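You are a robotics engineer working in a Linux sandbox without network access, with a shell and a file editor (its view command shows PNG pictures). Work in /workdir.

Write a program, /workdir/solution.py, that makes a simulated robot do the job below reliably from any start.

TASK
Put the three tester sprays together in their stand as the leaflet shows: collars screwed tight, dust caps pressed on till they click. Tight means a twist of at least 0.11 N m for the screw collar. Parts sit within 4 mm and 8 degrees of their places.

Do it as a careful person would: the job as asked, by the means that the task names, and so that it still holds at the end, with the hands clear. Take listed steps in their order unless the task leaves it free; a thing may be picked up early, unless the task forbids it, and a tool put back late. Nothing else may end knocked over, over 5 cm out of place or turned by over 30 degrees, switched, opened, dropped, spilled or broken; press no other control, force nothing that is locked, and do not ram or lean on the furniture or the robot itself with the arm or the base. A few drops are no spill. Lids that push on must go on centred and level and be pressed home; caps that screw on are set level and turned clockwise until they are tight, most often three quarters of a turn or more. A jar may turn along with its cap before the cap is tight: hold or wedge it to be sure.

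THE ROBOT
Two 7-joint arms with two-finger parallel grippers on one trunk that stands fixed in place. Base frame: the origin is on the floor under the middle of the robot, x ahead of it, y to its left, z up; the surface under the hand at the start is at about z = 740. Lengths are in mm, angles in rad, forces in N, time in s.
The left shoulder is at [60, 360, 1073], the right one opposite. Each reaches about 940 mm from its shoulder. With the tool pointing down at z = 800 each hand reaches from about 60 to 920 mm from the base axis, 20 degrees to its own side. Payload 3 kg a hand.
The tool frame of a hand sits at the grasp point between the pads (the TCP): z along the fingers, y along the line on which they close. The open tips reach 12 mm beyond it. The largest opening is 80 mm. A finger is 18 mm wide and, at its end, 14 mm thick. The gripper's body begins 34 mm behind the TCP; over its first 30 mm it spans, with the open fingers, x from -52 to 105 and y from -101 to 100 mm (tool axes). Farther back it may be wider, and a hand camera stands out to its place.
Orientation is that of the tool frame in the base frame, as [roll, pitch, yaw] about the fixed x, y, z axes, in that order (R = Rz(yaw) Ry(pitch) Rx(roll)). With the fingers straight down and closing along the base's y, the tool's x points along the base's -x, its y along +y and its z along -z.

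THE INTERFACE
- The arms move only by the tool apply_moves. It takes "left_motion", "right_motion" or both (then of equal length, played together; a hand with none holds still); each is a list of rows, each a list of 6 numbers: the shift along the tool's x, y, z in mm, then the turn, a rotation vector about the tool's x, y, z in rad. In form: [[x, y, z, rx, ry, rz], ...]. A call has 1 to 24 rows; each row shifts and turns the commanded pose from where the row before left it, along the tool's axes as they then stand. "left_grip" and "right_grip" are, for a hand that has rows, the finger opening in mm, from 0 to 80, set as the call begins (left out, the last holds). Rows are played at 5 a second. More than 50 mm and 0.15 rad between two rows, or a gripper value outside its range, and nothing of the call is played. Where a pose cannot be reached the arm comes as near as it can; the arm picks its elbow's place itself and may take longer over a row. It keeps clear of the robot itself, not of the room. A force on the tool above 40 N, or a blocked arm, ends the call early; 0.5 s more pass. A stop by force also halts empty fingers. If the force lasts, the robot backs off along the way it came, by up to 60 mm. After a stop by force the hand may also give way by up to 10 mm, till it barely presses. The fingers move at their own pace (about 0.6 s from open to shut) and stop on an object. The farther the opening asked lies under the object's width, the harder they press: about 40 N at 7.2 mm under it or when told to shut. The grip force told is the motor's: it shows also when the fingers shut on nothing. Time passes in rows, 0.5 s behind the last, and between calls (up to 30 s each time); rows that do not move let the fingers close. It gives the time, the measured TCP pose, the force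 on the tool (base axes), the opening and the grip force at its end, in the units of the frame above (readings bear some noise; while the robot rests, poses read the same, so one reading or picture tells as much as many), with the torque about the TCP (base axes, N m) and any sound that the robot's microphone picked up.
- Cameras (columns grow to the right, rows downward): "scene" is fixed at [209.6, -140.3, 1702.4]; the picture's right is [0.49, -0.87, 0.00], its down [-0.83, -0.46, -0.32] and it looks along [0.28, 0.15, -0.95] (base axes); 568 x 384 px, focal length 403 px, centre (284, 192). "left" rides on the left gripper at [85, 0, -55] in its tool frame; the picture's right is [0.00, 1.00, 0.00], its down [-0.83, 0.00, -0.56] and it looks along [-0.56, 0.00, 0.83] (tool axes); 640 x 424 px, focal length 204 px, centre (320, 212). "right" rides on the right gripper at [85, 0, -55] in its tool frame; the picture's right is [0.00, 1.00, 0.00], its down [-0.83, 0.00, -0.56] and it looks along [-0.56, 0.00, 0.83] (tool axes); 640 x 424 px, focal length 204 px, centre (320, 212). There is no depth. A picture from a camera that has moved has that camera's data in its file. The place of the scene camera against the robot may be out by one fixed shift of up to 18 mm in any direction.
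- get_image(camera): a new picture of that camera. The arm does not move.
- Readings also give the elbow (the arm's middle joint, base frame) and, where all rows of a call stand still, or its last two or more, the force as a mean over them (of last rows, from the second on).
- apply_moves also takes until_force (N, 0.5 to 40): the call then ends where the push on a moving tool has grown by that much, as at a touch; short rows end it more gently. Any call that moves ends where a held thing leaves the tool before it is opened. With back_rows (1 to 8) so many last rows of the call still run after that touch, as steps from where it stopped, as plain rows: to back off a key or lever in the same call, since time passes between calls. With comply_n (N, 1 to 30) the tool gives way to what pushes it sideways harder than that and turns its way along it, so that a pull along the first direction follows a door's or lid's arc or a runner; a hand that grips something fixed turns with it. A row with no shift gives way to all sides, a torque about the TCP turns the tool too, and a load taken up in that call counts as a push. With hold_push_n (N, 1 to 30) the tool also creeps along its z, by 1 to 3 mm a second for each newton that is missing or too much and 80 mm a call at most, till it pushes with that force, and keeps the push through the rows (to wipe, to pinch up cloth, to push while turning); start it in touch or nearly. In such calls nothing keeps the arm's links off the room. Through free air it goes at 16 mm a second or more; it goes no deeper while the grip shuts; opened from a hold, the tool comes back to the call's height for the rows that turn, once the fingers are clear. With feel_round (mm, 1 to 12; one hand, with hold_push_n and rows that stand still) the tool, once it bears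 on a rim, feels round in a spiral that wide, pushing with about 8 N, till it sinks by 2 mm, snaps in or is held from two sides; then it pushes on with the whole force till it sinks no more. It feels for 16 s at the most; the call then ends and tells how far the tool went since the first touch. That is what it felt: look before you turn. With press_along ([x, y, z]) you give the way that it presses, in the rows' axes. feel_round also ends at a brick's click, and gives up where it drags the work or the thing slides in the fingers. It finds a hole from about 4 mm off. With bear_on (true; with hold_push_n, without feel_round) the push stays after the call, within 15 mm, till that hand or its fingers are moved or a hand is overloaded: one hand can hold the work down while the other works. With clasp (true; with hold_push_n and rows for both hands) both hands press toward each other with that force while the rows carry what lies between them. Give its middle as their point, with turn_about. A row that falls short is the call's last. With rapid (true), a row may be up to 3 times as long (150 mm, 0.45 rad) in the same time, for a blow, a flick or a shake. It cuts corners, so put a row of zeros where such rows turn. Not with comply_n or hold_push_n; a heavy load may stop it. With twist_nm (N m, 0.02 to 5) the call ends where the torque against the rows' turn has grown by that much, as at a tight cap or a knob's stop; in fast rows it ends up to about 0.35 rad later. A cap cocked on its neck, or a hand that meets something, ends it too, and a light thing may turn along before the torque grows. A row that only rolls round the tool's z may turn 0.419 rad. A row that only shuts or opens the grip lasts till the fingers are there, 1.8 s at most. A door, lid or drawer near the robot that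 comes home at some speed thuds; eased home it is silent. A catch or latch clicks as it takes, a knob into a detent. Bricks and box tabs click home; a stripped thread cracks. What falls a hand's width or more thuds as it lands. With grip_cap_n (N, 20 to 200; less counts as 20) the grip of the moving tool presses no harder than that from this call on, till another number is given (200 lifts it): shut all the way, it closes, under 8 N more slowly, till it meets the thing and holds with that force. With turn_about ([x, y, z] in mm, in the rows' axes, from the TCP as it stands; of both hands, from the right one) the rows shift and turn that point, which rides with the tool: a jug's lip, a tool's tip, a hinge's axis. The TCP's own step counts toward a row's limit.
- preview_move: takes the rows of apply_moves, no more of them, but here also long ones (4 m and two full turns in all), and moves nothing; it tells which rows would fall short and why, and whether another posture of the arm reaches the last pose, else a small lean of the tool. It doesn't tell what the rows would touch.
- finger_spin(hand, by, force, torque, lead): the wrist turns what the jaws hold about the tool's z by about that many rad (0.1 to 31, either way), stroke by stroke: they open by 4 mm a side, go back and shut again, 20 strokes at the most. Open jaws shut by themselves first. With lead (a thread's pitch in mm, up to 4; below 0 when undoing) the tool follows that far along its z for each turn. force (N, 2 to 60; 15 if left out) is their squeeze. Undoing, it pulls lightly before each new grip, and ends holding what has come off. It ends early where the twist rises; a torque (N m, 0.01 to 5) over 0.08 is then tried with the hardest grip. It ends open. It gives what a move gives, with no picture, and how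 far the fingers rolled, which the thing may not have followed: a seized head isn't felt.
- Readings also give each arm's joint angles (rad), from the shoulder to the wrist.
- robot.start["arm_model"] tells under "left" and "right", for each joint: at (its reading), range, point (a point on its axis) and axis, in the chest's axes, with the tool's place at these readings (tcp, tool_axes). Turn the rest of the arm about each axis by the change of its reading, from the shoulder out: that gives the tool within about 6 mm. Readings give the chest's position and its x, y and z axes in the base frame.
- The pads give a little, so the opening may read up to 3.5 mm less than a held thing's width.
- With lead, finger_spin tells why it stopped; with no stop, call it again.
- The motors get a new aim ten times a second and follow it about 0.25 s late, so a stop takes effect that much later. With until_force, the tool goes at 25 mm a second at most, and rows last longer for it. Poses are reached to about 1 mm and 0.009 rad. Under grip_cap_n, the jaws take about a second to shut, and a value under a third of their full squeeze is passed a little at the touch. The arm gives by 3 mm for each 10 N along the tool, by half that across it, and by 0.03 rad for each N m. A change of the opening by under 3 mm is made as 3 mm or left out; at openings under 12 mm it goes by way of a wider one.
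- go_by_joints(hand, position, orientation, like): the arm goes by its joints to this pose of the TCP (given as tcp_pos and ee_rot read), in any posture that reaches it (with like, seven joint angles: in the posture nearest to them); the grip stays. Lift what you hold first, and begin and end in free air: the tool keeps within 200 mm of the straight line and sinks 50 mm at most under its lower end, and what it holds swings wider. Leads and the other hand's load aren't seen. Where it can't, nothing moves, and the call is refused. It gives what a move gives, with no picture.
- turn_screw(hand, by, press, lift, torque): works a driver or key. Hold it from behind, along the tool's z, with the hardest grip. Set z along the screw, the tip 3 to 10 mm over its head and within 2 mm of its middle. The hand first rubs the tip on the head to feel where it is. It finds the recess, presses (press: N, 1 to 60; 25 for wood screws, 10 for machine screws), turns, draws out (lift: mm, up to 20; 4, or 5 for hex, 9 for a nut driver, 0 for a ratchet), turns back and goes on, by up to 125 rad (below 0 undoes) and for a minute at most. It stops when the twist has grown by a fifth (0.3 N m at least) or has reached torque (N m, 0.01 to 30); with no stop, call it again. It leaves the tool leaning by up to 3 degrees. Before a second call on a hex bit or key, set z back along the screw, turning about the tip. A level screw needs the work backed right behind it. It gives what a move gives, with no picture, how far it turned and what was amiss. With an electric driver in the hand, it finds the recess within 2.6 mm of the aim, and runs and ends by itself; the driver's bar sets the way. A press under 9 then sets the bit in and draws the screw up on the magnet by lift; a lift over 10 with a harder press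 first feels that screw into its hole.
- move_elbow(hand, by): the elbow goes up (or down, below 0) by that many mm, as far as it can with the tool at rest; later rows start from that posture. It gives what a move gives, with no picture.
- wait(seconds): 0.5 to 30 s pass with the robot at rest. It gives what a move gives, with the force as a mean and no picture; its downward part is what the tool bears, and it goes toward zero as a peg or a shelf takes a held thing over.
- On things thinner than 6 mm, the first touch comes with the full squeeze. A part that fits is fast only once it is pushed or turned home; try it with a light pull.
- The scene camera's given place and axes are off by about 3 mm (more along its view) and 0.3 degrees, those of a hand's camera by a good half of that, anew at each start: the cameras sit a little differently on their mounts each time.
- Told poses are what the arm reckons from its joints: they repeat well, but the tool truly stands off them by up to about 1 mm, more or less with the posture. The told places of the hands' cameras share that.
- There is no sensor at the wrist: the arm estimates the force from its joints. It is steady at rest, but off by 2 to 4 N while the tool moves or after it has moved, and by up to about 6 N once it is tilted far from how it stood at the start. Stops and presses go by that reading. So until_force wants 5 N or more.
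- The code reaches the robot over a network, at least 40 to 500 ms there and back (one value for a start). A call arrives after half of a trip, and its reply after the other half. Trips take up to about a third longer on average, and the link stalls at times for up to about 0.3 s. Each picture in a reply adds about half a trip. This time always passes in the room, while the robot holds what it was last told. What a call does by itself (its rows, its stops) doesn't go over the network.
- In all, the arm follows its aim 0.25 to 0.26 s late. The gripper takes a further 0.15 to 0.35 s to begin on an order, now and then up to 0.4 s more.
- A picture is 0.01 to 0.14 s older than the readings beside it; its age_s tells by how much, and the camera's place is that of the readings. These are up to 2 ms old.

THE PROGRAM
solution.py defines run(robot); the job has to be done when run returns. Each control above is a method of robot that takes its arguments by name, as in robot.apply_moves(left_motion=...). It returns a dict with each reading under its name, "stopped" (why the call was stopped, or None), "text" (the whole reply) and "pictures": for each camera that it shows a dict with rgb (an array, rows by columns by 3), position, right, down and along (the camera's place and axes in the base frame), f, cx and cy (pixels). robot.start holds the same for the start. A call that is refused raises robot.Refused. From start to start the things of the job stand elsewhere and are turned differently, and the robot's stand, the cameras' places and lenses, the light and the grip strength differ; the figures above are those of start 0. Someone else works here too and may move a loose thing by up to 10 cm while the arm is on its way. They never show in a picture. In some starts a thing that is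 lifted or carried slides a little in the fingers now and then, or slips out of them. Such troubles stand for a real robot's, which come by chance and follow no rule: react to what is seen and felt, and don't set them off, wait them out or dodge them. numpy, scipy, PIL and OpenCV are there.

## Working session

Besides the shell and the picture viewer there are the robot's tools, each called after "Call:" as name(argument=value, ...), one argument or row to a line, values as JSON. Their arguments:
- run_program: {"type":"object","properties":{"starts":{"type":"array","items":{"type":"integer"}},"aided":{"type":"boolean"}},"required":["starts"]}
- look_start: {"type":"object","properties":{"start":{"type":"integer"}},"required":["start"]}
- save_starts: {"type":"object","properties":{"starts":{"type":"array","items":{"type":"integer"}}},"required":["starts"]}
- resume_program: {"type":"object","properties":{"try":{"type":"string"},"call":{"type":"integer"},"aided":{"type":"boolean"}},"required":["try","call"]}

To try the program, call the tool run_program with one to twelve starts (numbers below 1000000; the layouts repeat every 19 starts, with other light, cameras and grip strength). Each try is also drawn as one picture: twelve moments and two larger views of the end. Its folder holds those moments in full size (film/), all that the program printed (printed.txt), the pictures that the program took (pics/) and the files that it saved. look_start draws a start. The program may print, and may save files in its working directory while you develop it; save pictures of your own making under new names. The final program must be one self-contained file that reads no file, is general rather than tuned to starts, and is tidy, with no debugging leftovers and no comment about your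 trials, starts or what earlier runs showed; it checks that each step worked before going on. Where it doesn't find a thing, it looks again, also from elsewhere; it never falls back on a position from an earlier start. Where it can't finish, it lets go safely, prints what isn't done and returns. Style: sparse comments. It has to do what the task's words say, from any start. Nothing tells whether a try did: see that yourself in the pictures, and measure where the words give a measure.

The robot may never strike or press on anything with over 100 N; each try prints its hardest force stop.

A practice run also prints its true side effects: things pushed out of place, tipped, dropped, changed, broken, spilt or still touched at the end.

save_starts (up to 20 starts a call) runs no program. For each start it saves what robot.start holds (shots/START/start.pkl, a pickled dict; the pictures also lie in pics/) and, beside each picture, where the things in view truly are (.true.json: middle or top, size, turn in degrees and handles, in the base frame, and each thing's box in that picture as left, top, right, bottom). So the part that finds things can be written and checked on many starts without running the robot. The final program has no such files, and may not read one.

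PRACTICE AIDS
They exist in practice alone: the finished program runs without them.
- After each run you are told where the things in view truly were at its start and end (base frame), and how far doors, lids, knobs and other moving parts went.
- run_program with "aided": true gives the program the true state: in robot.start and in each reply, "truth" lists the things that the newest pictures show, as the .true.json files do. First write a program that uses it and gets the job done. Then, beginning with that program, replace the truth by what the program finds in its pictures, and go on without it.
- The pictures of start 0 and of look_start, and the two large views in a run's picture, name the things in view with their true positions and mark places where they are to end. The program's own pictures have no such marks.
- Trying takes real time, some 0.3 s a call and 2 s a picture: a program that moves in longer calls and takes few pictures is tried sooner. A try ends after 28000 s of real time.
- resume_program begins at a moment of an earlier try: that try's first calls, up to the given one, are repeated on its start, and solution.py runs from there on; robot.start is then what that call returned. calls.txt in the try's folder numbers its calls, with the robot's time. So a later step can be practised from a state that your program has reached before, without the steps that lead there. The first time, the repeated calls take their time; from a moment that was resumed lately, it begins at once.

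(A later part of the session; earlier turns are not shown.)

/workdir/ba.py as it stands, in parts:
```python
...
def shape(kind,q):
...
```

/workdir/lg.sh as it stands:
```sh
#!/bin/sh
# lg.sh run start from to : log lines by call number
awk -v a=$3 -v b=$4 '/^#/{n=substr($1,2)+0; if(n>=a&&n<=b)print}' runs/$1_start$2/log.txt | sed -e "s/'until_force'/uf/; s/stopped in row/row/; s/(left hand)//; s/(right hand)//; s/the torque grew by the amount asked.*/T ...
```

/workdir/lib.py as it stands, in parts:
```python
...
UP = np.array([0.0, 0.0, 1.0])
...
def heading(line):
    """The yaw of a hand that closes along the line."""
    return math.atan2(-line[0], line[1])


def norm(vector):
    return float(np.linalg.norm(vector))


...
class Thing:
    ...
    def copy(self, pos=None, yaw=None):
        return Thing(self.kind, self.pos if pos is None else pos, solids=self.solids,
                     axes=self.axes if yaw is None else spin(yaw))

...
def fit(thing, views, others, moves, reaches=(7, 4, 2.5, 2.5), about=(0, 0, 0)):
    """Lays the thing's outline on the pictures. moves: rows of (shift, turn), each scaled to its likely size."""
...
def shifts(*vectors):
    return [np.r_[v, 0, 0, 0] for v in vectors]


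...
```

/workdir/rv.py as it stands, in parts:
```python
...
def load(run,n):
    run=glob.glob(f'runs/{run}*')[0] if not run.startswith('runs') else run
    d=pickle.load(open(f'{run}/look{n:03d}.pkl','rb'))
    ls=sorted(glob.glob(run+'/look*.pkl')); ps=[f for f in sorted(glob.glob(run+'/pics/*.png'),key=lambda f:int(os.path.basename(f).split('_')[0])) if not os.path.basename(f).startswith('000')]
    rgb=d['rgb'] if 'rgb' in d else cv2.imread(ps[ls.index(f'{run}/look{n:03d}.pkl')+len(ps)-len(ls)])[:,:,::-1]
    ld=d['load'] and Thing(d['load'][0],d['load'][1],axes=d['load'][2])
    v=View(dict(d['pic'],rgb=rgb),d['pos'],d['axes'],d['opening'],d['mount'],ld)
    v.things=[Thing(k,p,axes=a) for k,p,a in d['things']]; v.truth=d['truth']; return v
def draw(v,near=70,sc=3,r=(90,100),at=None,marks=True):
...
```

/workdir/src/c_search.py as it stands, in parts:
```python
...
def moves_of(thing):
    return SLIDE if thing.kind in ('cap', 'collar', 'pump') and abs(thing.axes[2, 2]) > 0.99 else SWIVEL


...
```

Call:
run_program(
  starts=[41,42,43,44,45,46,47,48,49,50],
  aided=true,
)

```text
start 41: the program ran to its end; ended at 807 s after 360 calls; force stops 0; side effects: none; picture: runs/034_start41/film.png
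truly, at the start (base frame, mm): tester stand middle [702.0, 2.0, 758.0], turned -93.0 degrees; purple spray bottle middle [655.0, -160.0, 799.0], turned 27.0 degrees; mist pump middle [695.0, 193.0, 823.0], turned -75.0 degrees; green spray bottle middle [765.0, -160.0, 799.0], turned 164.0 degrees; mist pump middle [742.0, 205.0, 823.0], turned -75.0 degrees; orange spray bottle middle [803.0, 30.0, 799.0], turned -99.0 degrees; mist pump middle [788.0, 218.0, 823.0], turned -75.0 degrees; tester sign middle [571.0, -36.0, 767.0], turned -112.0 degrees; screw collar middle [506.0, 224.0, 752.0], turned 91.0 degrees; dust cap middle [496.0, -175.0, 756.0], turned -49.0 degrees; screw collar middle [473.0, -84.0, 752.0], turned 171.0 degrees; dust cap middle [554.0, 209.0, 756.0], turned 14.0 degrees; screw collar middle [574.0, 121.0, 752.0], turned -92.0 degrees; dust cap middle [589.0, -217.0, 756.0], turned 80.0 degrees; sign holder middle [571.0, -36.0, 749.0], turned -22.0 degrees; laundry bar carton middle [559.0, 315.0, 749.0], turned -90.0 degrees
truly, at the end (base frame, mm): tester stand middle [703.0, 2.0, 758.0], turned -93.0 degrees; purple spray bottle middle [720.0, 79.0, 809.0], turned 88.0 degrees; mist pump middle [715.0, 1.0, 829.0], turned -89.0 degrees; green spray bottle middle [715.0, 1.0, 809.0], turned -92.0 degrees; orange spray bottle middle [711.0, -77.0, 809.0], turned -89.0 degrees; mist pump middle [712.0, -77.0, 829.0], turned -87.0 degrees; tester sign middle [676.0, 4.0, 767.0], turned -93.0 degrees; screw collar middle [720.0, 79.0, 869.0], turned 69.0 degrees; dust cap middle [720.0, 79.0, 889.0], turned -22.0 degrees; screw collar middle [711.0, -77.0, 869.0], turned -169.0 degrees; dust cap middle [716.0, 1.0, 890.0], turned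 59.0 degrees; screw collar middle [715.0, 1.0, 869.0], turned -123.0 degrees; dust cap middle [711.0, -77.0, 889.0], turned 87.0 degrees; green mailer front wall middle [525.0, 595.0, 741.0], turned to 0.0 degrees (shut 90.0, open 0.0); green mailer right front ear middle [526.0, 492.0, 741.0], turned to -0.0 degrees (shut 90.0, open 0.0); green mailer left front ear middle [526.0, 698.0, 741.0], turned to -0.0 degrees (shut 90.0, open 0.0)
truly, parts that move: green mailer front wall turns from 90 (shut) to 0 (open) degrees: 0 at the start, 0 to 0 on the way, 0 at the end; green mailer right front ear turns from 90 (shut) to 0 (open) degrees: -0 at the start, -0 to -0 on the way, -0 at the end; green mailer left front ear turns from 90 (shut) to 0 (open) degrees: -0 at the start, -0 to -0 on the way, -0 at the end
Trouble: the cap is not where it was.
All parts are in place.

start 42: the program ran to its end; ended at 419 s after 205 calls; force stops 0; side effects: none; picture: runs/034_start42/film.png
truly, at the start (base frame, mm): tester stand middle [682.0, -91.0, 758.0], turned -105.0 degrees; purple spray bottle middle [441.0, -273.0, 799.0], turned -49.0 degrees; mist pump middle [629.0, 189.0, 823.0], turned -93.0 degrees; green spray bottle middle [750.0, -293.0, 799.0], turned -131.0 degrees; mist pump middle [677.0, 187.0, 823.0], turned -93.0 degrees; orange spray bottle middle [512.0, -240.0, 799.0], turned 71.0 degrees; mist pump middle [725.0, 185.0, 823.0], turned -93.0 degrees; tester sign middle [536.0, -34.0, 767.0], turned -113.0 degrees; screw collar middle [463.0, 155.0, 752.0], turned -146.0 degrees; dust cap middle [582.0, -256.0, 756.0], turned -147.0 degrees; screw collar middle [589.0, 102.0, 752.0], turned 63.0 degrees; dust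 cap middle [638.0, -257.0, 756.0], turned -23.0 degrees; screw collar middle [423.0, 22.0, 752.0], turned 155.0 degrees; dust cap middle [447.0, -124.0, 756.0], turned -42.0 degrees; pump holder middle [677.0, 187.0, 801.0], turned -93.0 degrees; laundry bar carton middle [509.0, 265.0, 749.0], turned -90.0 degrees
truly, at the end (base frame, mm): tester stand middle [682.0, -91.0, 758.0], turned -105.0 degrees; purple spray bottle middle [714.0, -20.0, 809.0], turned 76.0 degrees; mist pump middle [714.0, -19.0, 829.0], turned -104.0 degrees; green spray bottle middle [694.0, -94.0, 809.0], turned -106.0 degrees; mist pump middle [694.0, -94.0, 829.0], turned -106.0 degrees; orange spray bottle middle [674.0, -170.0, 809.0], turned 73.0 degrees; mist pump middle [673.0, -169.0, 829.0], turned -106.0 degrees; tester sign middle [536.0, -34.0, 767.0], turned -113.0 degrees; screw collar middle [714.0, -20.0, 869.0], turned -178.0 degrees; dust cap middle [582.0, -256.0, 756.0], turned -147.0 degrees; screw collar middle [589.0, 102.0, 752.0], turned 63.0 degrees; dust cap middle [638.0, -257.0, 756.0], turned -23.0 degrees; screw collar middle [423.0, 22.0, 752.0], turned 155.0 degrees; dust cap middle [447.0, -124.0, 756.0], turned -42.0 degrees; green mailer front wall middle [475.0, 545.0, 741.0], turned to 0.0 degrees (shut 90.0, open 0.0); green mailer right front ear middle [476.0, 442.0, 741.0], turned to -0.0 degrees (shut 90.0, open 0.0)
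truly, parts that move: green mailer front wall turns from 90 (shut) to 0 (open) degrees: 0 at the start, 0 to 0 on the way, 0 at the end; green mailer left front ear turns from 90 (shut) to 0 (open) degrees: -0 at the start, -0 to -0 on the way, -0 at the end; green mailer right front ear turns from 90 (shut) to 0 (open) degrees: -0 at the start, -0 to -0 on the way, -0 at the end
Trouble: the collar is not where it was.
Trouble: the collar is not where it was.
Trouble: the collar is not where it was.
Not done: 1 x sign, 3 x cap, 2 x collar

start 43: the program ran to its end; ended at 741 s after 407 calls; force stops 0; side effects: none; picture: runs/034_start43/film.png
truly, at the start (base frame, mm): tester stand middle [554.0, -8.0, 758.0], turned -84.0 degrees; purple spray bottle middle [554.0, -224.0, 799.0], turned 30.0 degrees; mist pump middle [555.0, 213.0, 823.0], turned -83.0 degrees; green spray bottle middle [685.0, -35.0, 799.0], turned 93.0 degrees; mist pump middle [602.0, 219.0, 823.0], turned -83.0 degrees; orange spray bottle middle [673.0, 60.0, 799.0], turned 90.0 degrees; mist pump middle [650.0, 224.0, 823.0], turned -83.0 degrees; tester sign middle [442.0, 38.0, 767.0], turned -78.0 degrees; screw collar middle [419.0, 163.0, 752.0], turned -63.0 degrees; dust cap middle [642.0, 127.0, 756.0], turned 2.0 degrees; screw collar middle [357.0, 186.0, 752.0], turned 167.0 degrees; dust cap middle [646.0, -162.0, 756.0], turned 106.0 degrees; screw collar middle [421.0, -164.0, 752.0], turned 141.0 degrees; dust cap middle [345.0, -27.0, 756.0], turned 8.0 degrees; pump holder middle [602.0, 219.0, 801.0], turned -83.0 degrees; cistern blocks carton middle [549.0, 315.0, 749.0], turned -90.0 degrees
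truly, at the end (base frame, mm): tester stand middle [556.0, -8.0, 758.0], turned -84.0 degrees; purple spray bottle middle [559.0, 70.0, 809.0], turned 97.0 degrees; green spray bottle middle [568.0, -7.0, 809.0], turned 97.0 degrees; orange spray bottle middle [577.0, -84.0, 809.0], turned 99.0 degrees; tester sign middle [528.0, -12.0, 767.0], turned -84.0 degrees; screw collar middle [577.0, -84.0, 869.0], turned -33.0 degrees; dust cap middle [577.0, -84.0, 889.0], turned -111.0 degrees; screw collar middle [559.0, 70.0, 869.0], turned 144.0 degrees; dust cap middle [568.0, -7.0, 889.0], turned 143.0 degrees; screw collar middle [568.0, -7.0, 869.0], turned 136.0 degrees; dust cap middle [559.0, 70.0, 889.0], turned 15.0 degrees; green mailer right front ear middle [376.0, 492.0, 741.0], turned to -0.0 degrees (shut 90.0, open 0.0); green mailer middle [459.0, 595.0, 741.0], turned -90.0 degrees; green mailer right outer wall middle [459.0, 482.0, 741.0], turned to -0.0 degrees (shut 90.0, open 0.0); green mailer right wall top middle [459.0, 448.0, 741.0], turned to 0.0 degrees (shut 90.0, open 0.0); green mailer right inner wall middle [459.0, 414.0, 741.0], turned to 0.0 degrees (shut 90.0, open 0.0)
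truly, parts that move: green mailer right front ear turns from 90 (shut) to 0 (open) degrees: -0 at the start, -0 to -0 on the way, -0 at the end; green mailer front wall turns from 90 (shut) to 0 (open) degrees: 0 at the start, 0 to 0 on the way, 0 at the end; green mailer right outer wall turns from 90 (shut) to 0 (open) degrees: -0 at the start, -0 to -0 on the way, -0 at the end; green mailer right wall top turns from 90 (shut) to 0 (open) degrees: 0 at the start, 0 to 0 on the way, 0 at the end; green mailer right inner wall turns from 90 (shut) to 0 (open) degrees: 0 at the start, 0 to 0 on the way, 0 at the end
All parts are in place.

start 44: the program ran to its end; ended at 703 s after 337 calls; force stops 0; side effects: none; picture: runs/034_start44/film.png
truly, at the start (base frame, mm): tester stand middle [602.0, 125.0, 758.0], turned -88.0 degrees; purple spray bottle middle [408.0, 38.0, 799.0], turned 51.0 degrees; mist pump middle [510.0, 316.0, 823.0], turned -93.0 degrees; green spray bottle middle [642.0, -64.0, 799.0], turned -157.0 degrees; mist pump middle [558.0, 313.0, 823.0], turned -93.0 degrees; orange spray bottle middle [472.0, -36.0, 799.0], turned 150.0 degrees; mist pump middle [606.0, 311.0, 823.0], turned -93.0 degrees; tester sign middle [481.0, 107.0, 767.0], turned -89.0 degrees; screw collar middle [783.0, 314.0, 752.0], turned 20.0 degrees; dust cap middle [425.0, 293.0, 756.0], turned 150.0 degrees; screw collar middle [420.0, -102.0, 752.0], turned 35.0 degrees; dust cap middle [409.0, 211.0, 756.0], turned 131.0 degrees; screw collar middle [511.0, -120.0, 752.0], turned 38.0 degrees; dust cap middle [731.0, 154.0, 756.0], turned 162.0 degrees; sign holder middle [481.0, 107.0, 749.0], turned 1.0 degrees; pump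 holder middle [558.0, 313.0, 801.0], turned -93.0 degrees
truly, at the end (base frame, mm): tester stand middle [602.0, 124.0, 758.0], turned -88.0 degrees; purple spray bottle middle [613.0, 203.0, 809.0], turned 93.0 degrees; green spray bottle middle [615.0, 125.0, 809.0], turned -87.0 degrees; orange spray bottle middle [617.0, 47.0, 809.0], turned 93.0 degrees; tester sign middle [575.0, 124.0, 767.0], turned -88.0 degrees; screw collar middle [617.0, 47.0, 869.0], turned 65.0 degrees; dust cap middle [617.0, 47.0, 889.0], turned 73.0 degrees; screw collar middle [613.0, 203.0, 869.0], turned 37.0 degrees; dust cap middle [615.0, 125.0, 889.0], turned 124.0 degrees; screw collar middle [615.0, 125.0, 869.0], turned 34.0 degrees; dust cap middle [613.0, 203.0, 889.0], turned 157.0 degrees; green mailer right outer wall middle [509.0, 582.0, 741.0], turned to -0.0 degrees (shut 90.0, open 0.0); green mailer right wall top middle [509.0, 548.0, 741.0], turned to 0.0 degrees (shut 90.0, open 0.0); green mailer right inner wall middle [509.0, 514.0, 741.0], turned to 0.0 degrees (shut 90.0, open 0.0); laundry bar carton middle [459.0, 415.0, 749.0], turned -90.0 degrees; green mailer right back ear middle [593.0, 592.0, 741.0], turned to 0.0 degrees (shut 90.0, open 0.0)
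truly, parts that move: green mailer right front ear turns from 90 (shut) to 0 (open) degrees: -0 at the start, -0 to -0 on the way, -0 at the end; green mailer front wall turns from 90 (shut) to 0 (open) degrees: 0 at the start, 0 to 0 on the way, 0 at the end; green mailer right outer wall turns from 90 (shut) to 0 (open) degrees: -0 at the start, -0 to -0 on the way, -0 at the end; green mailer right wall top turns from 90 (shut) to 0 (open) degrees: 0 at the start, 0 to 0 on the way, 0 at the end; green mailer right inner wall turns from 90 (shut) to 0 (open) degrees: 0 at the start, 0 to 0 on the way, 0 at the end; green mailer right back ear turns from 90 (shut) to 0 (open) degrees: 0 at the start, 0 to 0 on the way, 0 at the end
All parts are in place.

start 45: the program ran to its end; ended at 855 s after 383 calls; force stops 0; side effects: none; picture: runs/034_start45/film.png
truly, at the start (base frame, mm): tester stand middle [669.0, 115.0, 758.0], turned -88.0 degrees; purple spray bottle middle [553.0, -92.0, 799.0], turned -74.0 degrees; mist pump middle [624.0, 290.0, 823.0], turned -88.0 degrees; green spray bottle middle [855.0, -108.0, 799.0], turned 44.0 degrees; mist pump middle [672.0, 292.0, 823.0], turned -88.0 degrees; orange spray bottle middle [697.0, -68.0, 799.0], turned 40.0 degrees; mist pump middle [720.0, 294.0, 823.0], turned -88.0 degrees; tester sign middle [555.0, 111.0, 767.0], turned -95.0 degrees; screw collar middle [560.0, 284.0, 752.0], turned 87.0 degrees; dust cap middle [508.0, 292.0, 756.0], turned 179.0 degrees; screw collar middle [448.0, 74.0, 752.0], turned 3.0 degrees; dust cap middle [470.0, -18.0, 756.0], turned 6.0 degrees; screw collar middle [787.0, 153.0, 752.0], turned 176.0 degrees; dust cap middle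 [454.0, -121.0, 756.0], turned -127.0 degrees; laundry bar carton middle [509.0, 415.0, 749.0], turned -90.0 degrees; thumb nut middle [705.0, -399.0, 747.0], turned -90.0 degrees
truly, at the end (base frame, mm): tester stand middle [669.0, 115.0, 758.0], turned -88.0 degrees; purple spray bottle middle [678.0, 193.0, 809.0], turned 94.0 degrees; green spray bottle middle [681.0, 116.0, 809.0], turned 94.0 degrees; orange spray bottle middle [685.0, 38.0, 809.0], turned 95.0 degrees; tester sign middle [641.0, 113.0, 767.0], turned -88.0 degrees; screw collar middle [681.0, 116.0, 869.0], turned -4.0 degrees; dust cap middle [678.0, 193.0, 889.0], turned 171.0 degrees; screw collar middle [685.0, 38.0, 869.0], turned -17.0 degrees; dust cap middle [685.0, 38.0, 889.0], turned 17.0 degrees; screw collar middle [678.0, 193.0, 869.0], turned 170.0 degrees; dust cap middle [681.0, 116.0, 889.0], turned -95.0 degrees; green mailer right front ear middle [476.0, 592.0, 741.0], turned to -0.0 degrees (shut 90.0, open 0.0); green mailer front wall middle [475.0, 695.0, 741.0], turned to 0.0 degrees (shut 90.0, open 0.0); green mailer right outer wall middle [559.0, 582.0, 741.0], turned to -0.0 degrees (shut 90.0, open 0.0); green mailer right wall top middle [559.0, 548.0, 741.0], turned to 0.0 degrees (shut 90.0, open 0.0); laundry bar carton middle [509.0, 415.0, 749.0], turned -90.0 degrees
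truly, parts that move: green mailer right front ear turns from 90 (shut) to 0 (open) degrees: -0 at the start, -0 to -0 on the way, -0 at the end; green mailer front wall turns from 90 (shut) to 0 (open) degrees: 0 at the start, 0 to 0 on the way, 0 at the end; green mailer right outer wall turns from 90 (shut) to 0 (open) degrees: -0 at the start, -0 to -0 on the way, -0 at the end; green mailer right inner wall turns from 90 (shut) to 0 (open) degrees: 0 at the start, 0 to 0 on the way, 0 at the end; green mailer right wall top turns from 90 (shut) to 0 (open) degrees: 0 at the start, 0 to 0 on the way, 0 at the end
Trouble: the collar is not where it was.
All parts are in place.

start 46: the program ran to its end; ended at 742 s after 351 calls; force stops 0; side effects: none; picture: runs/034_start46/film.png
truly, at the start (base frame, mm): tester stand middle [662.0, -88.0, 758.0], turned -90.0 degrees; purple spray bottle middle [648.0, -250.0, 799.0], turned -13.0 degrees; mist pump middle [655.0, 99.0, 823.0], turned -87.0 degrees; green spray bottle middle [727.0, -263.0, 799.0], turned -140.0 degrees; mist pump middle [703.0, 102.0, 823.0], turned -87.0 degrees; orange spray bottle middle [494.0, -272.0, 799.0], turned -108.0 degrees; mist pump middle [751.0, 104.0, 823.0], turned -87.0 degrees; tester sign middle [548.0, -70.0, 767.0], turned -114.0 degrees; screw collar middle [478.0, 117.0, 752.0], turned -161.0 degrees; dust cap middle [466.0, -129.0, 756.0], turned 131.0 degrees; screw collar middle [563.0, -217.0, 752.0], turned 22.0 degrees; dust cap middle [804.0, -292.0, 756.0], turned 11.0 degrees; screw collar middle [562.0, 142.0, 752.0], turned 30.0 degrees; dust cap middle [436.0, -196.0, 756.0], turned -90.0 degrees; laundry bar carton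 middle [509.0, 215.0, 749.0], turned -90.0 degrees; cistern blocks carton middle [649.0, 215.0, 749.0], turned -90.0 degrees
truly, at the end (base frame, mm): tester stand middle [663.0, -88.0, 758.0], turned -90.0 degrees; purple spray bottle middle [675.0, -10.0, 809.0], turned 91.0 degrees; mist pump middle [676.0, -10.0, 829.0], turned -89.0 degrees; green spray bottle middle [675.0, -88.0, 809.0], turned -88.0 degrees; mist pump middle [675.0, -88.0, 829.0], turned -89.0 degrees; orange spray bottle middle [676.0, -166.0, 809.0], turned -89.0 degrees; mist pump middle [677.0, -166.0, 829.0], turned -89.0 degrees; tester sign middle [635.0, -88.0, 767.0], turned -90.0 degrees; screw collar middle [675.0, -10.0, 869.0], turned 174.0 degrees; dust cap middle [675.0, -10.0, 889.0], turned 132.0 degrees; screw collar middle [676.0, -166.0, 869.0], turned 38.0 degrees; dust cap middle [676.0, -166.0, 889.0], turned 72.0 degrees; screw collar middle [675.0, -88.0, 869.0], turned 5.0 degrees; dust cap middle [675.0, -88.0, 890.0], turned -88.0 degrees; green mailer left front ear middle [476.0, 598.0, 741.0], turned to -0.0 degrees (shut 90.0, open 0.0); green mailer front wall middle [475.0, 495.0, 741.0], turned to 0.0 degrees (shut 90.0, open 0.0)
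truly, parts that move: green mailer left front ear turns from 90 (shut) to 0 (open) degrees: -0 at the start, -0 to -0 on the way, -0 at the end; green mailer front wall turns from 90 (shut) to 0 (open) degrees: 0 at the start, 0 to 0 on the way, 0 at the end; green mailer right inner wall turns from 90 (shut) to 0 (open) degrees: 0 at the start, 0 to 0 on the way, 0 at the end; green mailer left outer wall turns from 90 (shut) to 0 (open) degrees: -0 at the start, -0 to -0 on the way, -0 at the end; green mailer left wall top turns from 90 (shut) to 0 (open) degrees: 0 at the start, 0 to 0 on the way, 0 at the end; green mailer right front ear turns from 90 (shut) to 0 (open) degrees: -0 at the start, -0 to -0 on the way, -0 at the end; green mailer right outer wall turns from 90 (shut) to 0 (open) degrees: -0 at the start, -0 to -0 on the way, -0 at the end; green mailer right wall top turns from 90 (shut) to 0 (open) degrees: 0 at the start, 0 to 0 on the way, 0 at the end
All parts are in place.

start 47: the program ran to its end; ended at 679 s after 318 calls; force stops 0; side effects: none; picture: runs/034_start47/film.png
truly, at the start (base frame, mm): tester stand middle [699.0, 8.0, 758.0], turned -92.0 degrees; purple spray bottle middle [569.0, 98.0, 799.0], turned 26.0 degrees; mist pump middle [727.0, 174.0, 823.0], turned -89.0 degrees; green spray bottle middle [823.0, -1.0, 799.0], turned 116.0 degrees; mist pump middle [775.0, 175.0, 823.0], turned -89.0 degrees; orange spray bottle middle [791.0, -175.0, 799.0], turned 133.0 degrees; mist pump middle [823.0, 176.0, 823.0], turned -89.0 degrees; tester sign middle [576.0, -45.0, 767.0], turned -108.0 degrees; screw collar middle [808.0, 99.0, 752.0], turned 132.0 degrees; dust cap middle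 [547.0, 228.0, 756.0], turned 20.0 degrees; screw collar middle [647.0, 236.0, 752.0], turned 109.0 degrees; dust cap middle [555.0, -217.0, 756.0], turned 146.0 degrees; screw collar middle [800.0, 252.0, 752.0], turned 98.0 degrees; dust cap middle [481.0, -72.0, 756.0], turned -48.0 degrees; sign holder middle [576.0, -45.0, 749.0], turned -18.0 degrees; laundry bar carton middle [559.0, 315.0, 749.0], turned -90.0 degrees
truly, at the end (base frame, mm): tester stand middle [699.0, 8.0, 758.0], turned -92.0 degrees; purple spray bottle middle [714.0, 86.0, 809.0], turned 90.0 degrees; mist pump middle [714.0, 86.0, 829.0], turned -88.0 degrees; green spray bottle middle [711.0, 7.0, 809.0], turned 88.0 degrees; mist pump middle [711.0, 7.0, 829.0], turned -97.0 degrees; orange spray bottle middle [708.0, -70.0, 809.0], turned -92.0 degrees; mist pump middle [706.0, -70.0, 829.0], turned -92.0 degrees; tester sign middle [576.0, -45.0, 767.0], turned -108.0 degrees; screw collar middle [854.0, 44.0, 752.0], turned 122.0 degrees; dust cap middle [547.0, 228.0, 756.0], turned 20.0 degrees; screw collar middle [714.0, 86.0, 869.0], turned 59.0 degrees; dust cap middle [555.0, -217.0, 756.0], turned 146.0 degrees; screw collar middle [711.0, 7.0, 869.0], turned -9.0 degrees; dust cap middle [481.0, -72.0, 756.0], turned -48.0 degrees; green mailer front wall middle [525.0, 595.0, 741.0], turned to 0.0 degrees (shut 90.0, open 0.0); green mailer right front ear middle [526.0, 492.0, 741.0], turned to -0.0 degrees (shut 90.0, open 0.0)
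truly, parts that move: green mailer front wall turns from 90 (shut) to 0 (open) degrees: 0 at the start, 0 to 0 on the way, 0 at the end; green mailer right front ear turns from 90 (shut) to 0 (open) degrees: -0 at the start, -0 to -0 on the way, -0 at the end; green mailer left front ear turns from 90 (shut) to 0 (open) degrees: -0 at the start, -0 to -0 on the way, -0 at the end; green mailer right wall top turns from 90 (shut) to 0 (open) degrees: 0 at the start, 0 to 0 on the way, 0 at the end
Trouble: the collar is not where it was.
Trouble: no way to take the collar to its place.
Trouble: no way to take the collar to its place.
Trouble: no way to take the collar to its place.
Not done: 1 x sign, 3 x cap, 1 x collar

start 48: the program ran to its end; ended at 760 s after 382 calls; force stops 0; side effects: none; picture: runs/034_start48/film.png
truly, at the start (base frame, mm): tester stand middle [604.0, -30.0, 758.0], turned -91.0 degrees; purple spray bottle middle [729.0, -30.0, 799.0], turned 178.0 degrees; mist pump middle [599.0, 187.0, 823.0], turned -89.0 degrees; green spray bottle middle [710.0, -152.0, 799.0], turned 97.0 degrees; mist pump middle [647.0, 188.0, 823.0], turned -89.0 degrees; orange spray bottle middle [421.0, 77.0, 799.0], turned -146.0 degrees; mist pump middle [695.0, 189.0, 823.0], turned -89.0 degrees; tester sign middle [507.0, 18.0, 767.0], turned -92.0 degrees; screw collar middle [452.0, 148.0, 752.0], turned -76.0 degrees; dust cap middle [763.0, -209.0, 756.0], turned -165.0 degrees; screw collar middle [494.0, 222.0, 752.0], turned 61.0 degrees; dust cap middle [435.0, -43.0, 756.0], turned -134.0 degrees; screw collar middle [434.0, -121.0, 752.0], turned 170.0 degrees; dust cap middle [503.0, -205.0, 756.0], turned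 -105.0 degrees; pump holder middle [647.0, 188.0, 801.0], turned -89.0 degrees; thumb nut middle [655.0, -499.0, 747.0], turned -90.0 degrees
truly, at the end (base frame, mm): tester stand middle [605.0, -30.0, 758.0], turned -91.0 degrees; purple spray bottle middle [619.0, 48.0, 809.0], turned -91.0 degrees; mist pump middle [618.0, 48.0, 829.0], turned -93.0 degrees; green spray bottle middle [618.0, -30.0, 809.0], turned 91.0 degrees; mist pump middle [618.0, -30.0, 829.0], turned -90.0 degrees; orange spray bottle middle [617.0, -108.0, 809.0], turned -89.0 degrees; mist pump middle [617.0, -107.0, 829.0], turned -87.0 degrees; tester sign middle [578.0, -29.0, 767.0], turned -91.0 degrees; screw collar middle [619.0, 48.0, 869.0], turned -96.0 degrees; dust cap middle [617.0, -108.0, 889.0], turned -158.0 degrees; screw collar middle [618.0, -30.0, 869.0], turned 30.0 degrees; dust cap middle [619.0, 48.0, 890.0], turned -136.0 degrees; screw collar middle [617.0, -108.0, 869.0], turned -170.0 degrees; dust cap middle [618.0, -30.0, 890.0], turned -97.0 degrees; green mailer front wall middle [425.0, 595.0, 741.0], turned to 0.0 degrees (shut 90.0, open 0.0); green mailer right front ear middle [426.0, 492.0, 741.0], turned to -0.0 degrees (shut 90.0, open 0.0)
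truly, parts that move: green mailer front wall turns from 90 (shut) to 0 (open) degrees: 0 at the start, 0 to 0 on the way, 0 at the end; green mailer right front ear turns from 90 (shut) to 0 (open) degrees: -0 at the start, -0 to -0 on the way, -0 at the end
Trouble: the cap is not where it was.
All parts are in place.

start 49: the program ran to its end; ended at 1075 s after 481 calls; force stops 0; side effects: none; picture: runs/034_start49/film.png
truly, at the start (base frame, mm): tester stand middle [789.0, 71.0, 758.0], turned 81.0 degrees; purple spray bottle middle [739.0, -144.0, 799.0], turned 133.0 degrees; mist pump middle [739.0, 265.0, 823.0], turned -77.0 degrees; green spray bottle middle [865.0, -132.0, 799.0], turned -27.0 degrees; mist pump middle [786.0, 275.0, 823.0], turned -77.0 degrees; orange spray bottle middle [618.0, -130.0, 799.0], turned 93.0 degrees; mist pump middle [832.0, 286.0, 823.0], turned -77.0 degrees; tester sign middle [678.0, 68.0, 767.0], turned -78.0 degrees; screw collar middle [640.0, 305.0, 752.0], turned 72.0 degrees; dust cap middle [537.0, 287.0, 756.0], turned 32.0 degrees; screw collar middle [571.0, -38.0, 752.0], turned 4.0 degrees; dust cap middle [543.0, 58.0, 756.0], turned 153.0 degrees; screw collar middle [591.0, 153.0, 752.0], turned -1.0 degrees; dust cap middle [601.0, 84.0, 756.0], turned 173.0 degrees; laundry bar carton middle [609.0, 365.0, 749.0], turned -90.0 degrees
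truly, at the end (base frame, mm): tester stand middle [789.0, 71.0, 758.0], turned 80.0 degrees; purple spray bottle middle [764.0, -5.0, 809.0], turned -99.0 degrees; green spray bottle middle [777.0, 73.0, 809.0], turned -99.0 degrees; orange spray bottle middle [790.0, 150.0, 809.0], turned -98.0 degrees; tester sign middle [816.0, 67.0, 767.0], turned -100.0 degrees; screw collar middle [790.0, 150.0, 869.0], turned 75.0 degrees; dust cap middle [764.0, -5.0, 889.0], turned 11.0 degrees; screw collar middle [764.0, -5.0, 869.0], turned -16.0 degrees; dust cap middle [790.0, 150.0, 889.0], turned 162.0 degrees; screw collar middle [777.0, 73.0, 869.0], turned -25.0 degrees; dust cap middle [777.0, 73.0, 889.0], turned 174.0 degrees; green mailer right front ear middle [576.0, 542.0, 741.0], turned to -0.0 degrees (shut 90.0, open 0.0); green mailer front wall middle [575.0, 645.0, 741.0], turned to 0.0 degrees (shut 90.0, open 0.0)
truly, parts that move: green mailer right front ear turns from 90 (shut) to 0 (open) degrees: -0 at the start, -0 to -0 on the way, -0 at the end; green mailer front wall turns from 90 (shut) to 0 (open) degrees: 0 at the start, 0 to 0 on the way, 0 at the end; green mailer right inner wall turns from 90 (shut) to 0 (open) degrees: 0 at the start, 0 to 0 on the way, 0 at the end
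Trouble: the right arm was stopped: stopped in row 1 (right hand): the held thing left the tool; the commanded pose is now the measured one.
Trouble: the right arm was stopped: stopped in row 18 (right hand): the held thing left the tool; the commanded pose is now the measured one.
Trouble: the right arm was stopped: stopped in row 2 (right hand): the held thing left the tool; the commanded pose is now the measured one.
Trouble: no way to take the sign to its place.
Trouble: the right arm fell short.
All parts are in place.

start 50: the program ran to its end; ended at 801 s after 361 calls; force stops 0; side effects: none; picture: runs/034_start50/film.png
truly, at the start (base frame, mm): tester stand middle [610.0, -129.0, 758.0], turned -98.0 degrees; purple spray bottle middle [742.0, -312.0, 799.0], turned 46.0 degrees; mist pump middle [576.0, 129.0, 823.0], turned -110.0 degrees; green spray bottle middle [708.0, -43.0, 799.0], turned 88.0 degrees; mist pump middle [621.0, 112.0, 823.0], turned -110.0 degrees; orange spray bottle middle [644.0, -313.0, 799.0], turned -111.0 degrees; mist pump middle [666.0, 95.0, 823.0], turned -110.0 degrees; tester sign middle [489.0, -31.0, 767.0], turned -98.0 degrees; screw collar middle [503.0, -263.0, 752.0], turned -117.0 degrees; dust cap middle [458.0, 96.0, 756.0], turned 158.0 degrees; screw collar middle [390.0, -290.0, 752.0], turned 146.0 degrees; dust cap middle [388.0, 6.0, 756.0], turned 141.0 degrees; screw collar middle [496.0, -157.0, 752.0], turned 66.0 degrees; dust cap middle [423.0, -95.0, 756.0], turned -17.0 degrees; pump holder middle [621.0, 112.0, 801.0], turned -110.0 degrees; cistern blocks carton middle [599.0, 215.0, 749.0], turned -90.0 degrees
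truly, at the end (base frame, mm): tester stand middle [610.0, -129.0, 758.0], turned -98.0 degrees; purple spray bottle middle [634.0, -53.0, 809.0], turned 83.0 degrees; mist pump middle [634.0, -53.0, 829.0], turned -100.0 degrees; green spray bottle middle [622.0, -130.0, 809.0], turned 82.0 degrees; mist pump middle [623.0, -130.0, 829.0], turned -97.0 degrees; orange spray bottle middle [611.0, -209.0, 809.0], turned -98.0 degrees; mist pump middle [611.0, -208.0, 829.0], turned -101.0 degrees; tester sign middle [583.0, -125.0, 767.0], turned -98.0 degrees; screw collar middle [634.0, -53.0, 869.0], turned -134.0 degrees; dust cap middle [611.0, -209.0, 889.0], turned 151.0 degrees; screw collar middle [611.0, -209.0, 869.0], turned -16.0 degrees; dust cap middle [622.0, -130.0, 889.0], turned 132.0 degrees; screw collar middle [622.0, -130.0, 869.0], turned 93.0 degrees; dust cap middle [634.0, -53.0, 889.0], turned -15.0 degrees; green mailer left front ear middle [426.0, 598.0, 741.0], turned to -0.0 degrees (shut 90.0, open 0.0); green mailer front wall middle [425.0, 495.0, 741.0], turned to 0.0 degrees (shut 90.0, open 0.0)
truly, parts that move: green mailer left front ear turns from 90 (shut) to 0 (open) degrees: -0 at the start, -0 to -0 on the way, -0 at the end; green mailer front wall turns from 90 (shut) to 0 (open) degrees: 0 at the start, 0 to 0 on the way, 0 at the end; green mailer left outer wall turns from 90 (shut) to 0 (open) degrees: -0 at the start, -0 to -0 on the way, -0 at the end
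All parts are in place.
```

```bash
cd /workdir; grep -nE "PICK|TROUBLE|SURVEY" runs/034_start42/log.txt | tail -14 | cut -c1-170; ./lg.sh 034 42 150 205 170 | grep -E "locate collar|presence|PICK" | head -30
```

```text
23:#32 67s PICK orange right cost 2 at [ 513. -240.  740.] yaw 78 pitch 0 to [ 673. -169.  750.] seat real 126
38:#51 96s PICK purple right cost 2 at [ 442. -273.  740.] yaw -53 pitch 0 to [715. -20. 750.] seat real 176
53:#70 127s PICK pump left cost 8 at [631. 189. 754.] yaw -3 pitch 0 to [715. -20. 760.] seat real 239
69:#87 164s PICK pump left cost 7 at [679. 187. 754.] yaw -23 pitch 0 to [693. -93. 760.] seat real 295
85:#102 193s PICK pump left cost 14 at [727. 185. 754.] yaw -23 pitch 10 to [ 673. -168.  760.] seat real 348
101:#118 224s PICK collar left cost 1 at [464. 154. 740.] yaw -30 pitch 0 to [713. -17. 863.] seat real 407
136:#160 320s PICK collar right cost 2 at [589. 103. 740.] yaw 40 pitch 0 to [694. -93. 863.] seat real 643
139:#163 330s TROUBLE in pick the collar is not where it was
143:#166 336s SURVEY  real 662
158:#179 357s PICK collar right cost 2 at [589. 103. 740.] yaw 40 pitch 0 to [695. -95. 863.] seat real 695
161:#182 369s TROUBLE in pick the collar is not where it was
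165:#185 375s SURVEY  real 714
180:#198 397s PICK collar right cost 2 at [589. 103. 740.] yaw 40 pitch 0 to [695. -95. 863.] seat real 745
183:#201 409s TROUBLE in pick the collar is not where it was
#160 320s PICK collar right cost 2 at [589. 103. 740.] yaw 40 pitch 0 to [694. -93. 863.] seat real 643
#163 330s   locate collar 1 False n 50 sh 0.69 0.71 d [0.0 0.0] 0.0 at [588.6 102.8 740.0] TRUE[0.4 -0.8 0.0] dyaw 63.0
#179 357s   locate collar 6 True n 253 sh 0.71 0.75 d [0.0 0.2] 0.0 at [588.6 103.0 740.0] TRUE[0.4 -1.0 0.0] dyaw 63.0
#179 357s   locate collar 6 True n 186 sh 0.74 0.82 d [-0.0 -0.3] 0.0 at [422.9 22.1 740.0] TRUE[0.1 -0.1 0.0] dyaw -25.0
#179 357s PICK collar right cost 2 at [589. 103. 740.] yaw 40 pitch 0 to [695. -95. 863.] seat real 695
#182 369s   locate collar 1 False n 50 sh 0.69 0.71 d [0.0 0.0] 0.0 at [588.6 103.0 740.0] TRUE[0.4 -1.0 0.0] dyaw 63.0
#198 397s   locate collar 6 True n 259 sh 0.73 0.70 d [0.2 -0.2] 0.0 at [588.8 102.8 740.0] TRUE[0.2 -0.8 0.0] dyaw 63.0
#198 397s   locate collar 6 True n 169 sh 0.67 0.82 d [-0.0 0.2] 0.0 at [422.8 22.2 740.0] TRUE[0.2 -0.2 0.0] dyaw -25.0
#198 397s PICK collar right cost 2 at [589. 103. 740.] yaw 40 pitch 0 to [695. -95. 863.] seat real 745
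#201 409s   locate collar 1 False n 50 sh 0.68 0.70 d [0.0 0.0] 0.0 at [588.8 102.8 740.0] TRUE[0.2 -0.8 0.0] dyaw 63.0
```

```bash
cd /workdir && cat src/b_vision.py; cat rv.py
```

```text
# ---------------------------------------------------------------- pictures

CONTRAST = {'purple': (0, -1, 1), 'green': (-0.7, 1, -0.3), 'orange': (1, 0, -1), 'teal': (-1, 0.5, 0.5),
            'yellow': (0.4, 0.6, -1), 'black': (-0.5, -0.3, -0.2), 'white': (0.2, 0.2, 0.6),
            'wood': (0.2, 0.7, -1), 'mouth': (-0.4, -0.4, -0.2)}


def tones_of(rgb):
    """Colour masks, after a white balance on the grey palm at the picture's foot and then on the table."""
    red, green, blue = np.moveaxis(np.log(cv2.GaussianBlur(rgb, (0, 0), 0.6) + 6), -1, 0)
    a, b, light = red - green, green - blue, rgb.max(-1)
    a -= np.median(a[-15:]) + 0.02
    b -= np.median(b[-15:])
    brown, level = (abs(a - 0.25) < 0.1) & (abs(b - a) < 0.1), 110.0
    if brown.sum() > 8000:
        a -= np.median(a[brown]) - 0.24
        b -= np.median(b[brown]) - 0.25
        level = np.median(light[brown])
    teal = (a < -0.33) & (abs(b + 0.05) < 0.17)
    black = ((light < 0.3 * level) | (light < 0.75 * level) & (abs(a + 0.02) < 0.13) & (abs(b) < 0.16)) & ~teal
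    tones = {'purple': (a > 0.05) & (b < -0.25) & (light > 0.2 * level), 'green': (a < -0.22) & (b > 0.15),
             'orange': (a > 0.31) & (b > 0.5), 'yellow': (a > -0.05) & (a < 0.3) & (b > 0.4 + a),
             'teal': teal, 'black': black, 'table': (a > 0.11) & (a < 0.42) & (abs(b - a) < 0.11) & ~black,
             'wood': (a > 0.08) & (a < 0.5) & (b > a + 0.1) & (b < a + 0.5),
             'mouth': light < 0.6 * cv2.dilate(light, np.ones((9, 9))),
             'white': (abs(a + 0.01) < 0.09) & (abs(b - 0.03) < 0.15) & (light > 0.8 * level)}
    return {name: mask.astype(np.float32) for name, mask in tones.items()}


def sample(image, pixels):
    pixels = np.clip(pixels - 0.5, -9, 9999).astype(np.float32)
    return cv2.remap(image, pixels, None, cv2.INTER_LINEAR, borderValue=0)


def camera_frame(picture):
    return np.array(picture['position'], float), np.array([picture[k] for k in ('right', 'down', 'along')], float).T


class View:
    """A hand camera's picture; mount is that camera's correction (shift and turn, tool axes)."""

    def __init__(self, picture, pos, axes, opening, mount, load=None):
        self.rgb = np.asarray(picture['rgb'], np.float32)
        self.tones = tones_of(self.rgb)
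        self.focal, self.centre = picture['f'], np.array([picture['cx'], picture['cy']], float)
        self.told_eye, self.told_axes = camera_frame(picture)
        self.hand = Thing('hand', pos, solids=hand_shape(opening), axes=axes)
        self.opening = opening
        self.remount(mount)
        self.carry(load)

    def carry(self, load):
        self.load, self.carried = load, [self.hand, load] if load else [self.hand]
        self.open = np.float32(~self.cover(self.carried, grow=3))

    def remount(self, mount):
        self.eye = self.told_eye + self.hand.axes @ mount[:3]
        self.axes = turn(self.hand.axes @ mount[3:]) @ self.told_axes

    def project(self, points):
        seen = (points - self.eye) @ self.axes
        depth = seen[..., 2:]
        return np.where(depth > 5, self.centre + self.focal * seen[..., :2] / depth.clip(min=5), -1e4)

    def cover(self, things, grow=0, tone=None):
        mask = np.zeros(self.rgb.shape[:2], np.uint8)
        for thing in things:
            for solid in thing.solids:
                if tone is None or solid.tone == tone:
                    seen = (thing.world(solid.points) - self.eye) @ self.axes
                    if seen[:, 2].max() > 10:
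                        pixels = self.centre - 0.5 + self.focal * seen[:, :2] / seen[:, 2:].clip(min=10)
                        hull = cv2.convexHull(np.round(pixels * 8).astype(np.int32))
                        cv2.fillConvexPoly(mask, hull, 1, shift=3)
        if grow:
            mask = cv2.dilate(mask, cv2.getStructuringElement(cv2.MORPH_ELLIPSE, (2 * grow + 1,) * 2))
        return mask > 0

    def outline(self, thing, others):
        """Points of the thing's silhouette that should show, with their outward normals in the picture."""
        pieces = [(t, s) for t in dict.fromkeys([thing, *self.carried, *others]) for s in t.solids]
        found = []
        for solid in thing.solids:
            pixels = self.project(thing.world(solid.points))
            if solid.tone is None or pixels.min() < -3000:
                continue
            hull = cv2.convexHull(pixels.astype(np.float32), returnPoints=False)[:, 0]
            closed = np.append(hull, hull[0])
            steps = np.diff(pixels[closed], axis=0)
            run = np.append(0, np.cumsum(np.linalg.norm(steps, axis=1)))
            marks = np.arange(0.5, run[-1], max(1.5, run[-1] / 120))
            side = np.searchsorted(run, marks) - 1
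            share = ((marks - run[side]) / np.diff(run)[side])[:, None]
            points = solid.points[closed[side]] * (1 - share) + solid.points[closed[side + 1]] * share
            normals = steps[side] @ [[0, -1], [1, 0]] / np.diff(run)[side, None]
            spots = thing.world(points)
            margin = normals @ self.axes[:, :2].T * ((spots - self.eye) @ self.axes[:, 2:] * 2.5 / self.focal)
            at = self.project(spots)
            shows = (at > 4).all(1) & (at < np.array(self.rgb.shape[1::-1]) - 4).all(1)
            rays = spots - self.eye
            rays /= np.linalg.norm(rays, axis=1)[:, None]
            for owner, other in pieces:
                way = owner.world(other.middle) - self.eye
                if other is solid and owner is thing or \
                        not (way @ way - (rays @ way) ** 2 < (other.radius + 5) ** 2).any():
                    continue
                eye, outside = owner.local(self.eye), owner.local(spots + margin)
                beyond = eye + (outside - eye) * (4 if other.tone == solid.tone else 0.96)
                shows &= ~other.cuts(eye, beyond)
                shows &= ~other.cuts(eye, eye + (owner.local(spots - margin) - eye) * 0.96)
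            if shows.any():
                found.append((solid.tone, points[shows], normals[shows]))
        return found

    def edges(self, thing, outline, reach):
        """Seeks an outline in the picture: points found, normals, where their edges lie, number sought."""
        steps = np.arange(-reach - 2, reach + 2.1, 0.5)
        matched, total = [(np.zeros((0, 3)), np.zeros((0, 2)), np.zeros((0, 2)))], 0
        for tone, points, normals in outline:
            start = self.project(thing.world(points))
            path = start[:, None] + steps[:, None] * normals[:, None]
            level = cv2.GaussianBlur(sample(self.rgb, path) @ np.float32(CONTRAST[tone]), (5, 1), 1.0)
            inside = sample(self.tones[tone], path)
            fall = level[:, 3:-5] - level[:, 5:-3]
            fits = np.maximum(inside[:, :-8], inside[:, 2:-6]) * (1.2 - inside[:, 8:])
            peak = (fall >= level[:, 2:-6] - level[:, 4:-4]) & (fall > level[:, 4:-4] - level[:, 6:-2])
            merit = fall * fits * peak * np.exp(-0.5 * (steps[4:-4] / reach) ** 2)
            best, rows = merit.argmax(1) + 4, np.arange(len(points))
            before, top, after = (level[rows, best + k - 1] - level[rows, best + k + 1] for k in (-1, 0, 1))
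            shift = steps[best] + 0.25 * (after - before) / np.maximum(2 * top - before - after, 1e-6)
            good = merit.max(1) > 2.5
            matched.append((points[good], normals[good], (start + shift[:, None] * normals)[good]))
            total += len(points)
        points, normals, pixels = (np.vstack(part) for part in zip(*matched))
        return points, normals, pixels, total

    def presence(self, thing, others):
        """How many of the thing's outline points should show, and the share of them with its colour inside."""
        depths = np.array([[[2.5]], [[5.0]]])
        votes = [sample(self.tones[tone], self.project(thing.world(points)) - depths * normals).max(0)
                 for tone, points, normals in self.outline(thing, others)]
        votes = np.concatenate(votes or [[]])
        return len(votes), votes.sum() / max(len(votes), 1)


# Outline points that match, their share of those that should, that share in the last picture alone,
# and a measure that ranks matches by both their extent and their closeness.
Match = collections.namedtuple('Match', 'points share latest merit')


def misfit(view, thing, edges):
    points, normals, pixels, _ = edges
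    return ((view.project(thing.world(points)) - pixels) * normals).sum(1)


def fit(thing, views, others, moves, reaches=(7, 4, 2.5, 2.5), about=(0, 0, 0)):
    """Lays the thing's outline on the pictures. moves: rows of (shift, turn), each scaled to its likely size."""
    moves = np.array(moves, float)
    axes, pivot = thing.axes, thing.world(about)
    amounts = np.zeros(len(moves))

    def put(amounts):
        move = amounts @ moves
        thing.axes = turn(move[3:]) @ axes
        thing.pos = pivot + move[:3] - thing.axes @ about

    def residuals(amounts):
        put(amounts)
        return np.concatenate([misfit(v, thing, e) for v, e in zip(views, edges)] + [amounts * 0.7])

    for reach in reaches:
        edges = [view.edges(thing, view.outline(thing, others), reach) for view in views]
        amounts = least_squares(residuals, amounts, loss='soft_l1' if reach > 3 else 'cauchy', f_scale=0.7,
                                max_nfev=15).x
        put(amounts)
    errors = [abs(misfit(v, thing, e)) for v, e in zip(views, edges)]
    close, sought = [int((error < 1.2).sum()) for error in errors], max(1, sum(e[3] for e in edges))
    merit = np.exp(-3 * np.concatenate(errors) ** 2).sum() ** 2 / sought
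    return Match(sum(close), sum(close) / sought, (close[-1] + 4) / (edges[-1][3] + 4), merit)


def shifts(*vectors):
    return [np.r_[v, 0, 0, 0] for v in vectors]


def turns(*vectors):
    return [np.r_[0, 0, 0, v] for v in vectors]


SLIDE = shifts((20, 0, 0), (0, 20, 0))
SWIVEL = SLIDE + turns((0, 0, 0.4))
TUMBLE = SWIVEL + shifts(8 * UP) + turns((0.2, 0, 0), (0, 0.2, 0))


def sideways(view):
    """The moves that a single picture shows well."""
    return shifts(8 * view.hand.axes[:, 1], (1.5 if view.hand.axes[2, 2] < -0.5 else 0.2) * UP) + turns(0.05 * UP)


PAD_FACE = (9.0, 1.0, 9.27, -4.55, 10.05)


def calibrate(views):
    """Finds how a camera truly sits from the near faces of its hand's pads; None if they don't show."""
    x, inner, outer, back, tip = PAD_FACE
    likely = np.array([1.6] * 3 + [0.0023] * 3)

    def pad_outline(view):
        found = []
        for side in (-1, 1):
            corners = np.array([(x, side * (view.opening / 2 + y), z)
                                for y, z in ((outer, back), (outer, tip), (inner, tip))])
            pixels = view.project(view.hand.world(corners))
            for a, b, count in ((0, 1, 14), (1, 2, 9)):
                normal = (pixels[b] - pixels[a]) @ [[0, -1], [1, 0]]
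                normal *= np.sign(normal @ (pixels[1] - pixels.mean(0))) / norm(normal)
                points = corners[a] + np.linspace(0.2, 0.8, count)[:, None] * (corners[b] - corners[a])
                found.append(('black', points, np.tile(normal, (count, 1))))
        return found

    def residuals(amounts):
        for view in views:
            view.remount(amounts * likely)
        return np.concatenate([misfit(v, v.hand, e) for v, e in zip(views, edges)] + [amounts * 0.5])

    amounts = np.zeros(6)
    for reach in (10, 7, 4, 2.5, 2.5):
        edges = [view.edges(view.hand, pad_outline(view), reach) for view in views]
        amounts = least_squares(residuals, amounts, loss='soft_l1' if reach > 3 else 'cauchy', f_scale=0.5).x
        close = (abs(residuals(amounts)) < 0.8).sum() / sum(e[3] for e in edges)
    return amounts * likely if close > 0.6 else None
from tv import *
import sys,os
def load(run,n):
    run=glob.glob(f'runs/{run}*')[0] if not run.startswith('runs') else run
    d=pickle.load(open(f'{run}/look{n:03d}.pkl','rb'))
    ls=sorted(glob.glob(run+'/look*.pkl')); ps=[f for f in sorted(glob.glob(run+'/pics/*.png'),key=lambda f:int(os.path.basename(f).split('_')[0])) if not os.path.basename(f).startswith('000')]
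    rgb=d['rgb'] if 'rgb' in d else cv2.imread(ps[ls.index(f'{run}/look{n:03d}.pkl')+len(ps)-len(ls)])[:,:,::-1]
    ld=d['load'] and Thing(d['load'][0],d['load'][1],axes=d['load'][2])
    v=View(dict(d['pic'],rgb=rgb),d['pos'],d['axes'],d['opening'],d['mount'],ld)
    v.things=[Thing(k,p,axes=a) for k,p,a in d['things']]; v.truth=d['truth']; return v
def draw(v,near=70,sc=3,r=(90,100),at=None,marks=True):
    c=v.hand.world([0,0,25]) if at is None else at
    T=[t for t in v.things if norm((t.pos-v.hand.pos)[:2])<near]+([v.load] if v.load else [])
    im=overlay(v,[],sc,around(v,c,r),rot=False); x0,y0=around(v,c,r)[:2]
    for t in T*marks:
        ol=v.outline(t,v.things)
        for tone,pts,n in ol:
            for q in v.project(t.world(pts)): cv2.circle(im,tuple(np.round(((q-[x0,y0])*sc-.5)*8).astype(int)),7,(0,0,255),-1,cv2.LINE_AA,3)
        for q in v.edges(t,ol,2.5)[2]: cv2.circle(im,tuple(np.round(((q-[x0,y0])*sc-.5)*8).astype(int)),7,(0,255,255),-1,cv2.LINE_AA,3)
    return im[::-1,::-1]
if __name__=='__main__':
    grid([draw(load(sys.argv[1],int(n))) for n in sys.argv[2:]],3)
```

```bash
cd /workdir && export OMP_NUM_THREADS=1; ./lg.sh 034 42 160 164; cat > t20.py <<'EOF'
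from rv import *
v=load('034_start42',163); t=min([t for t in v.things if t.kind=='collar'],key=lambda t:norm(t.pos-[589,103,740])); O=[o for o in v.things if o is not t]
print(v.hand.pos,heading(v.hand.axes[:,1]),v.eye)
for reaches in ((7,),(7,4),(7,4,2.5,2.5),(4,2.5)):
    c=t.copy(); m=fit(c,[v],O,moves_of(t)+shifts(.3*UP),reaches); print(reaches,m,(c.pos-t.pos).round(1))
full=cv2.resize(v.rgb.astype(np.uint8)[:,:,::-1],None,fx=1,fy=1)
a=draw(v,near=150,sc=5,r=(42,60),at=t.pos+12*UP); cv2.imwrite('v/a.png',np.hstack([full[::-1,::-1],cv2.resize(a,(int(a.shape[1]*424/a.shape[0]),424))]))
EOF
python3 t20.py; grep -n "def moves_of" -A8 src/c_search.py
```

```text
#160 320s PICK collar right cost 2 at [589. 103. 740.] yaw 40 pitch 0 to [694. -93. 863.] seat real 643
#162 330s     r 21 {'grip': 53.0} [590.5 101.5 858.1] yaw -1.052 F [0.6 0.3 -0.3] Mz -0.11 op 52.70 
#163 330s   locate collar 1 False n 50 sh 0.69 0.71 d [0.0 0.0] 0.0 at [588.6 102.8 740.0] TRUE[0.4 -0.8 0.0] dyaw 63.0
#163 330s TROUBLE in pick the collar is not where it was
#163 330s WITHDRAW  real 656
[592.08961736 100.38465443 858.32813287] 2.087750383664857 [634.25540933  29.96752331 911.59918025]
(7,) Match(points=52, share=0.6582278481012658, latest=0.6746987951807228, merit=np.float64(8.679803316540655)) [  0.3   2.1 -11.7]
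(7, 4) Match(points=48, share=0.6575342465753424, latest=0.6753246753246753, merit=np.float64(6.657581515257853)) [  0.6   1.2 -10.3]
(7, 4, 2.5, 2.5) Match(points=50, share=0.6944444444444444, latest=0.7105263157894737, merit=np.float64(10.766394376324747)) [ -0.9   3.  -14.7]
(4, 2.5) Match(points=56, share=0.7088607594936709, latest=0.7228915662650602, merit=np.float64(26.027768439335933)) [ 2.4 -3.   4. ]
85:def moves_of(thing):
86-    return SLIDE if thing.kind in ('cap', 'collar', 'pump') and abs(thing.axes[2, 2]) > 0.99 else SWIVEL
87-
88-
89-def search(kind, count, views, known, area=BENCH):
90-    """Up to count things of the kind that the pictures show, besides those known."""
91-    found = []
92-    for score, x, y, yaw in candidates(kind, views, known, area, count + 2):
93-        if score < 0.1:
```

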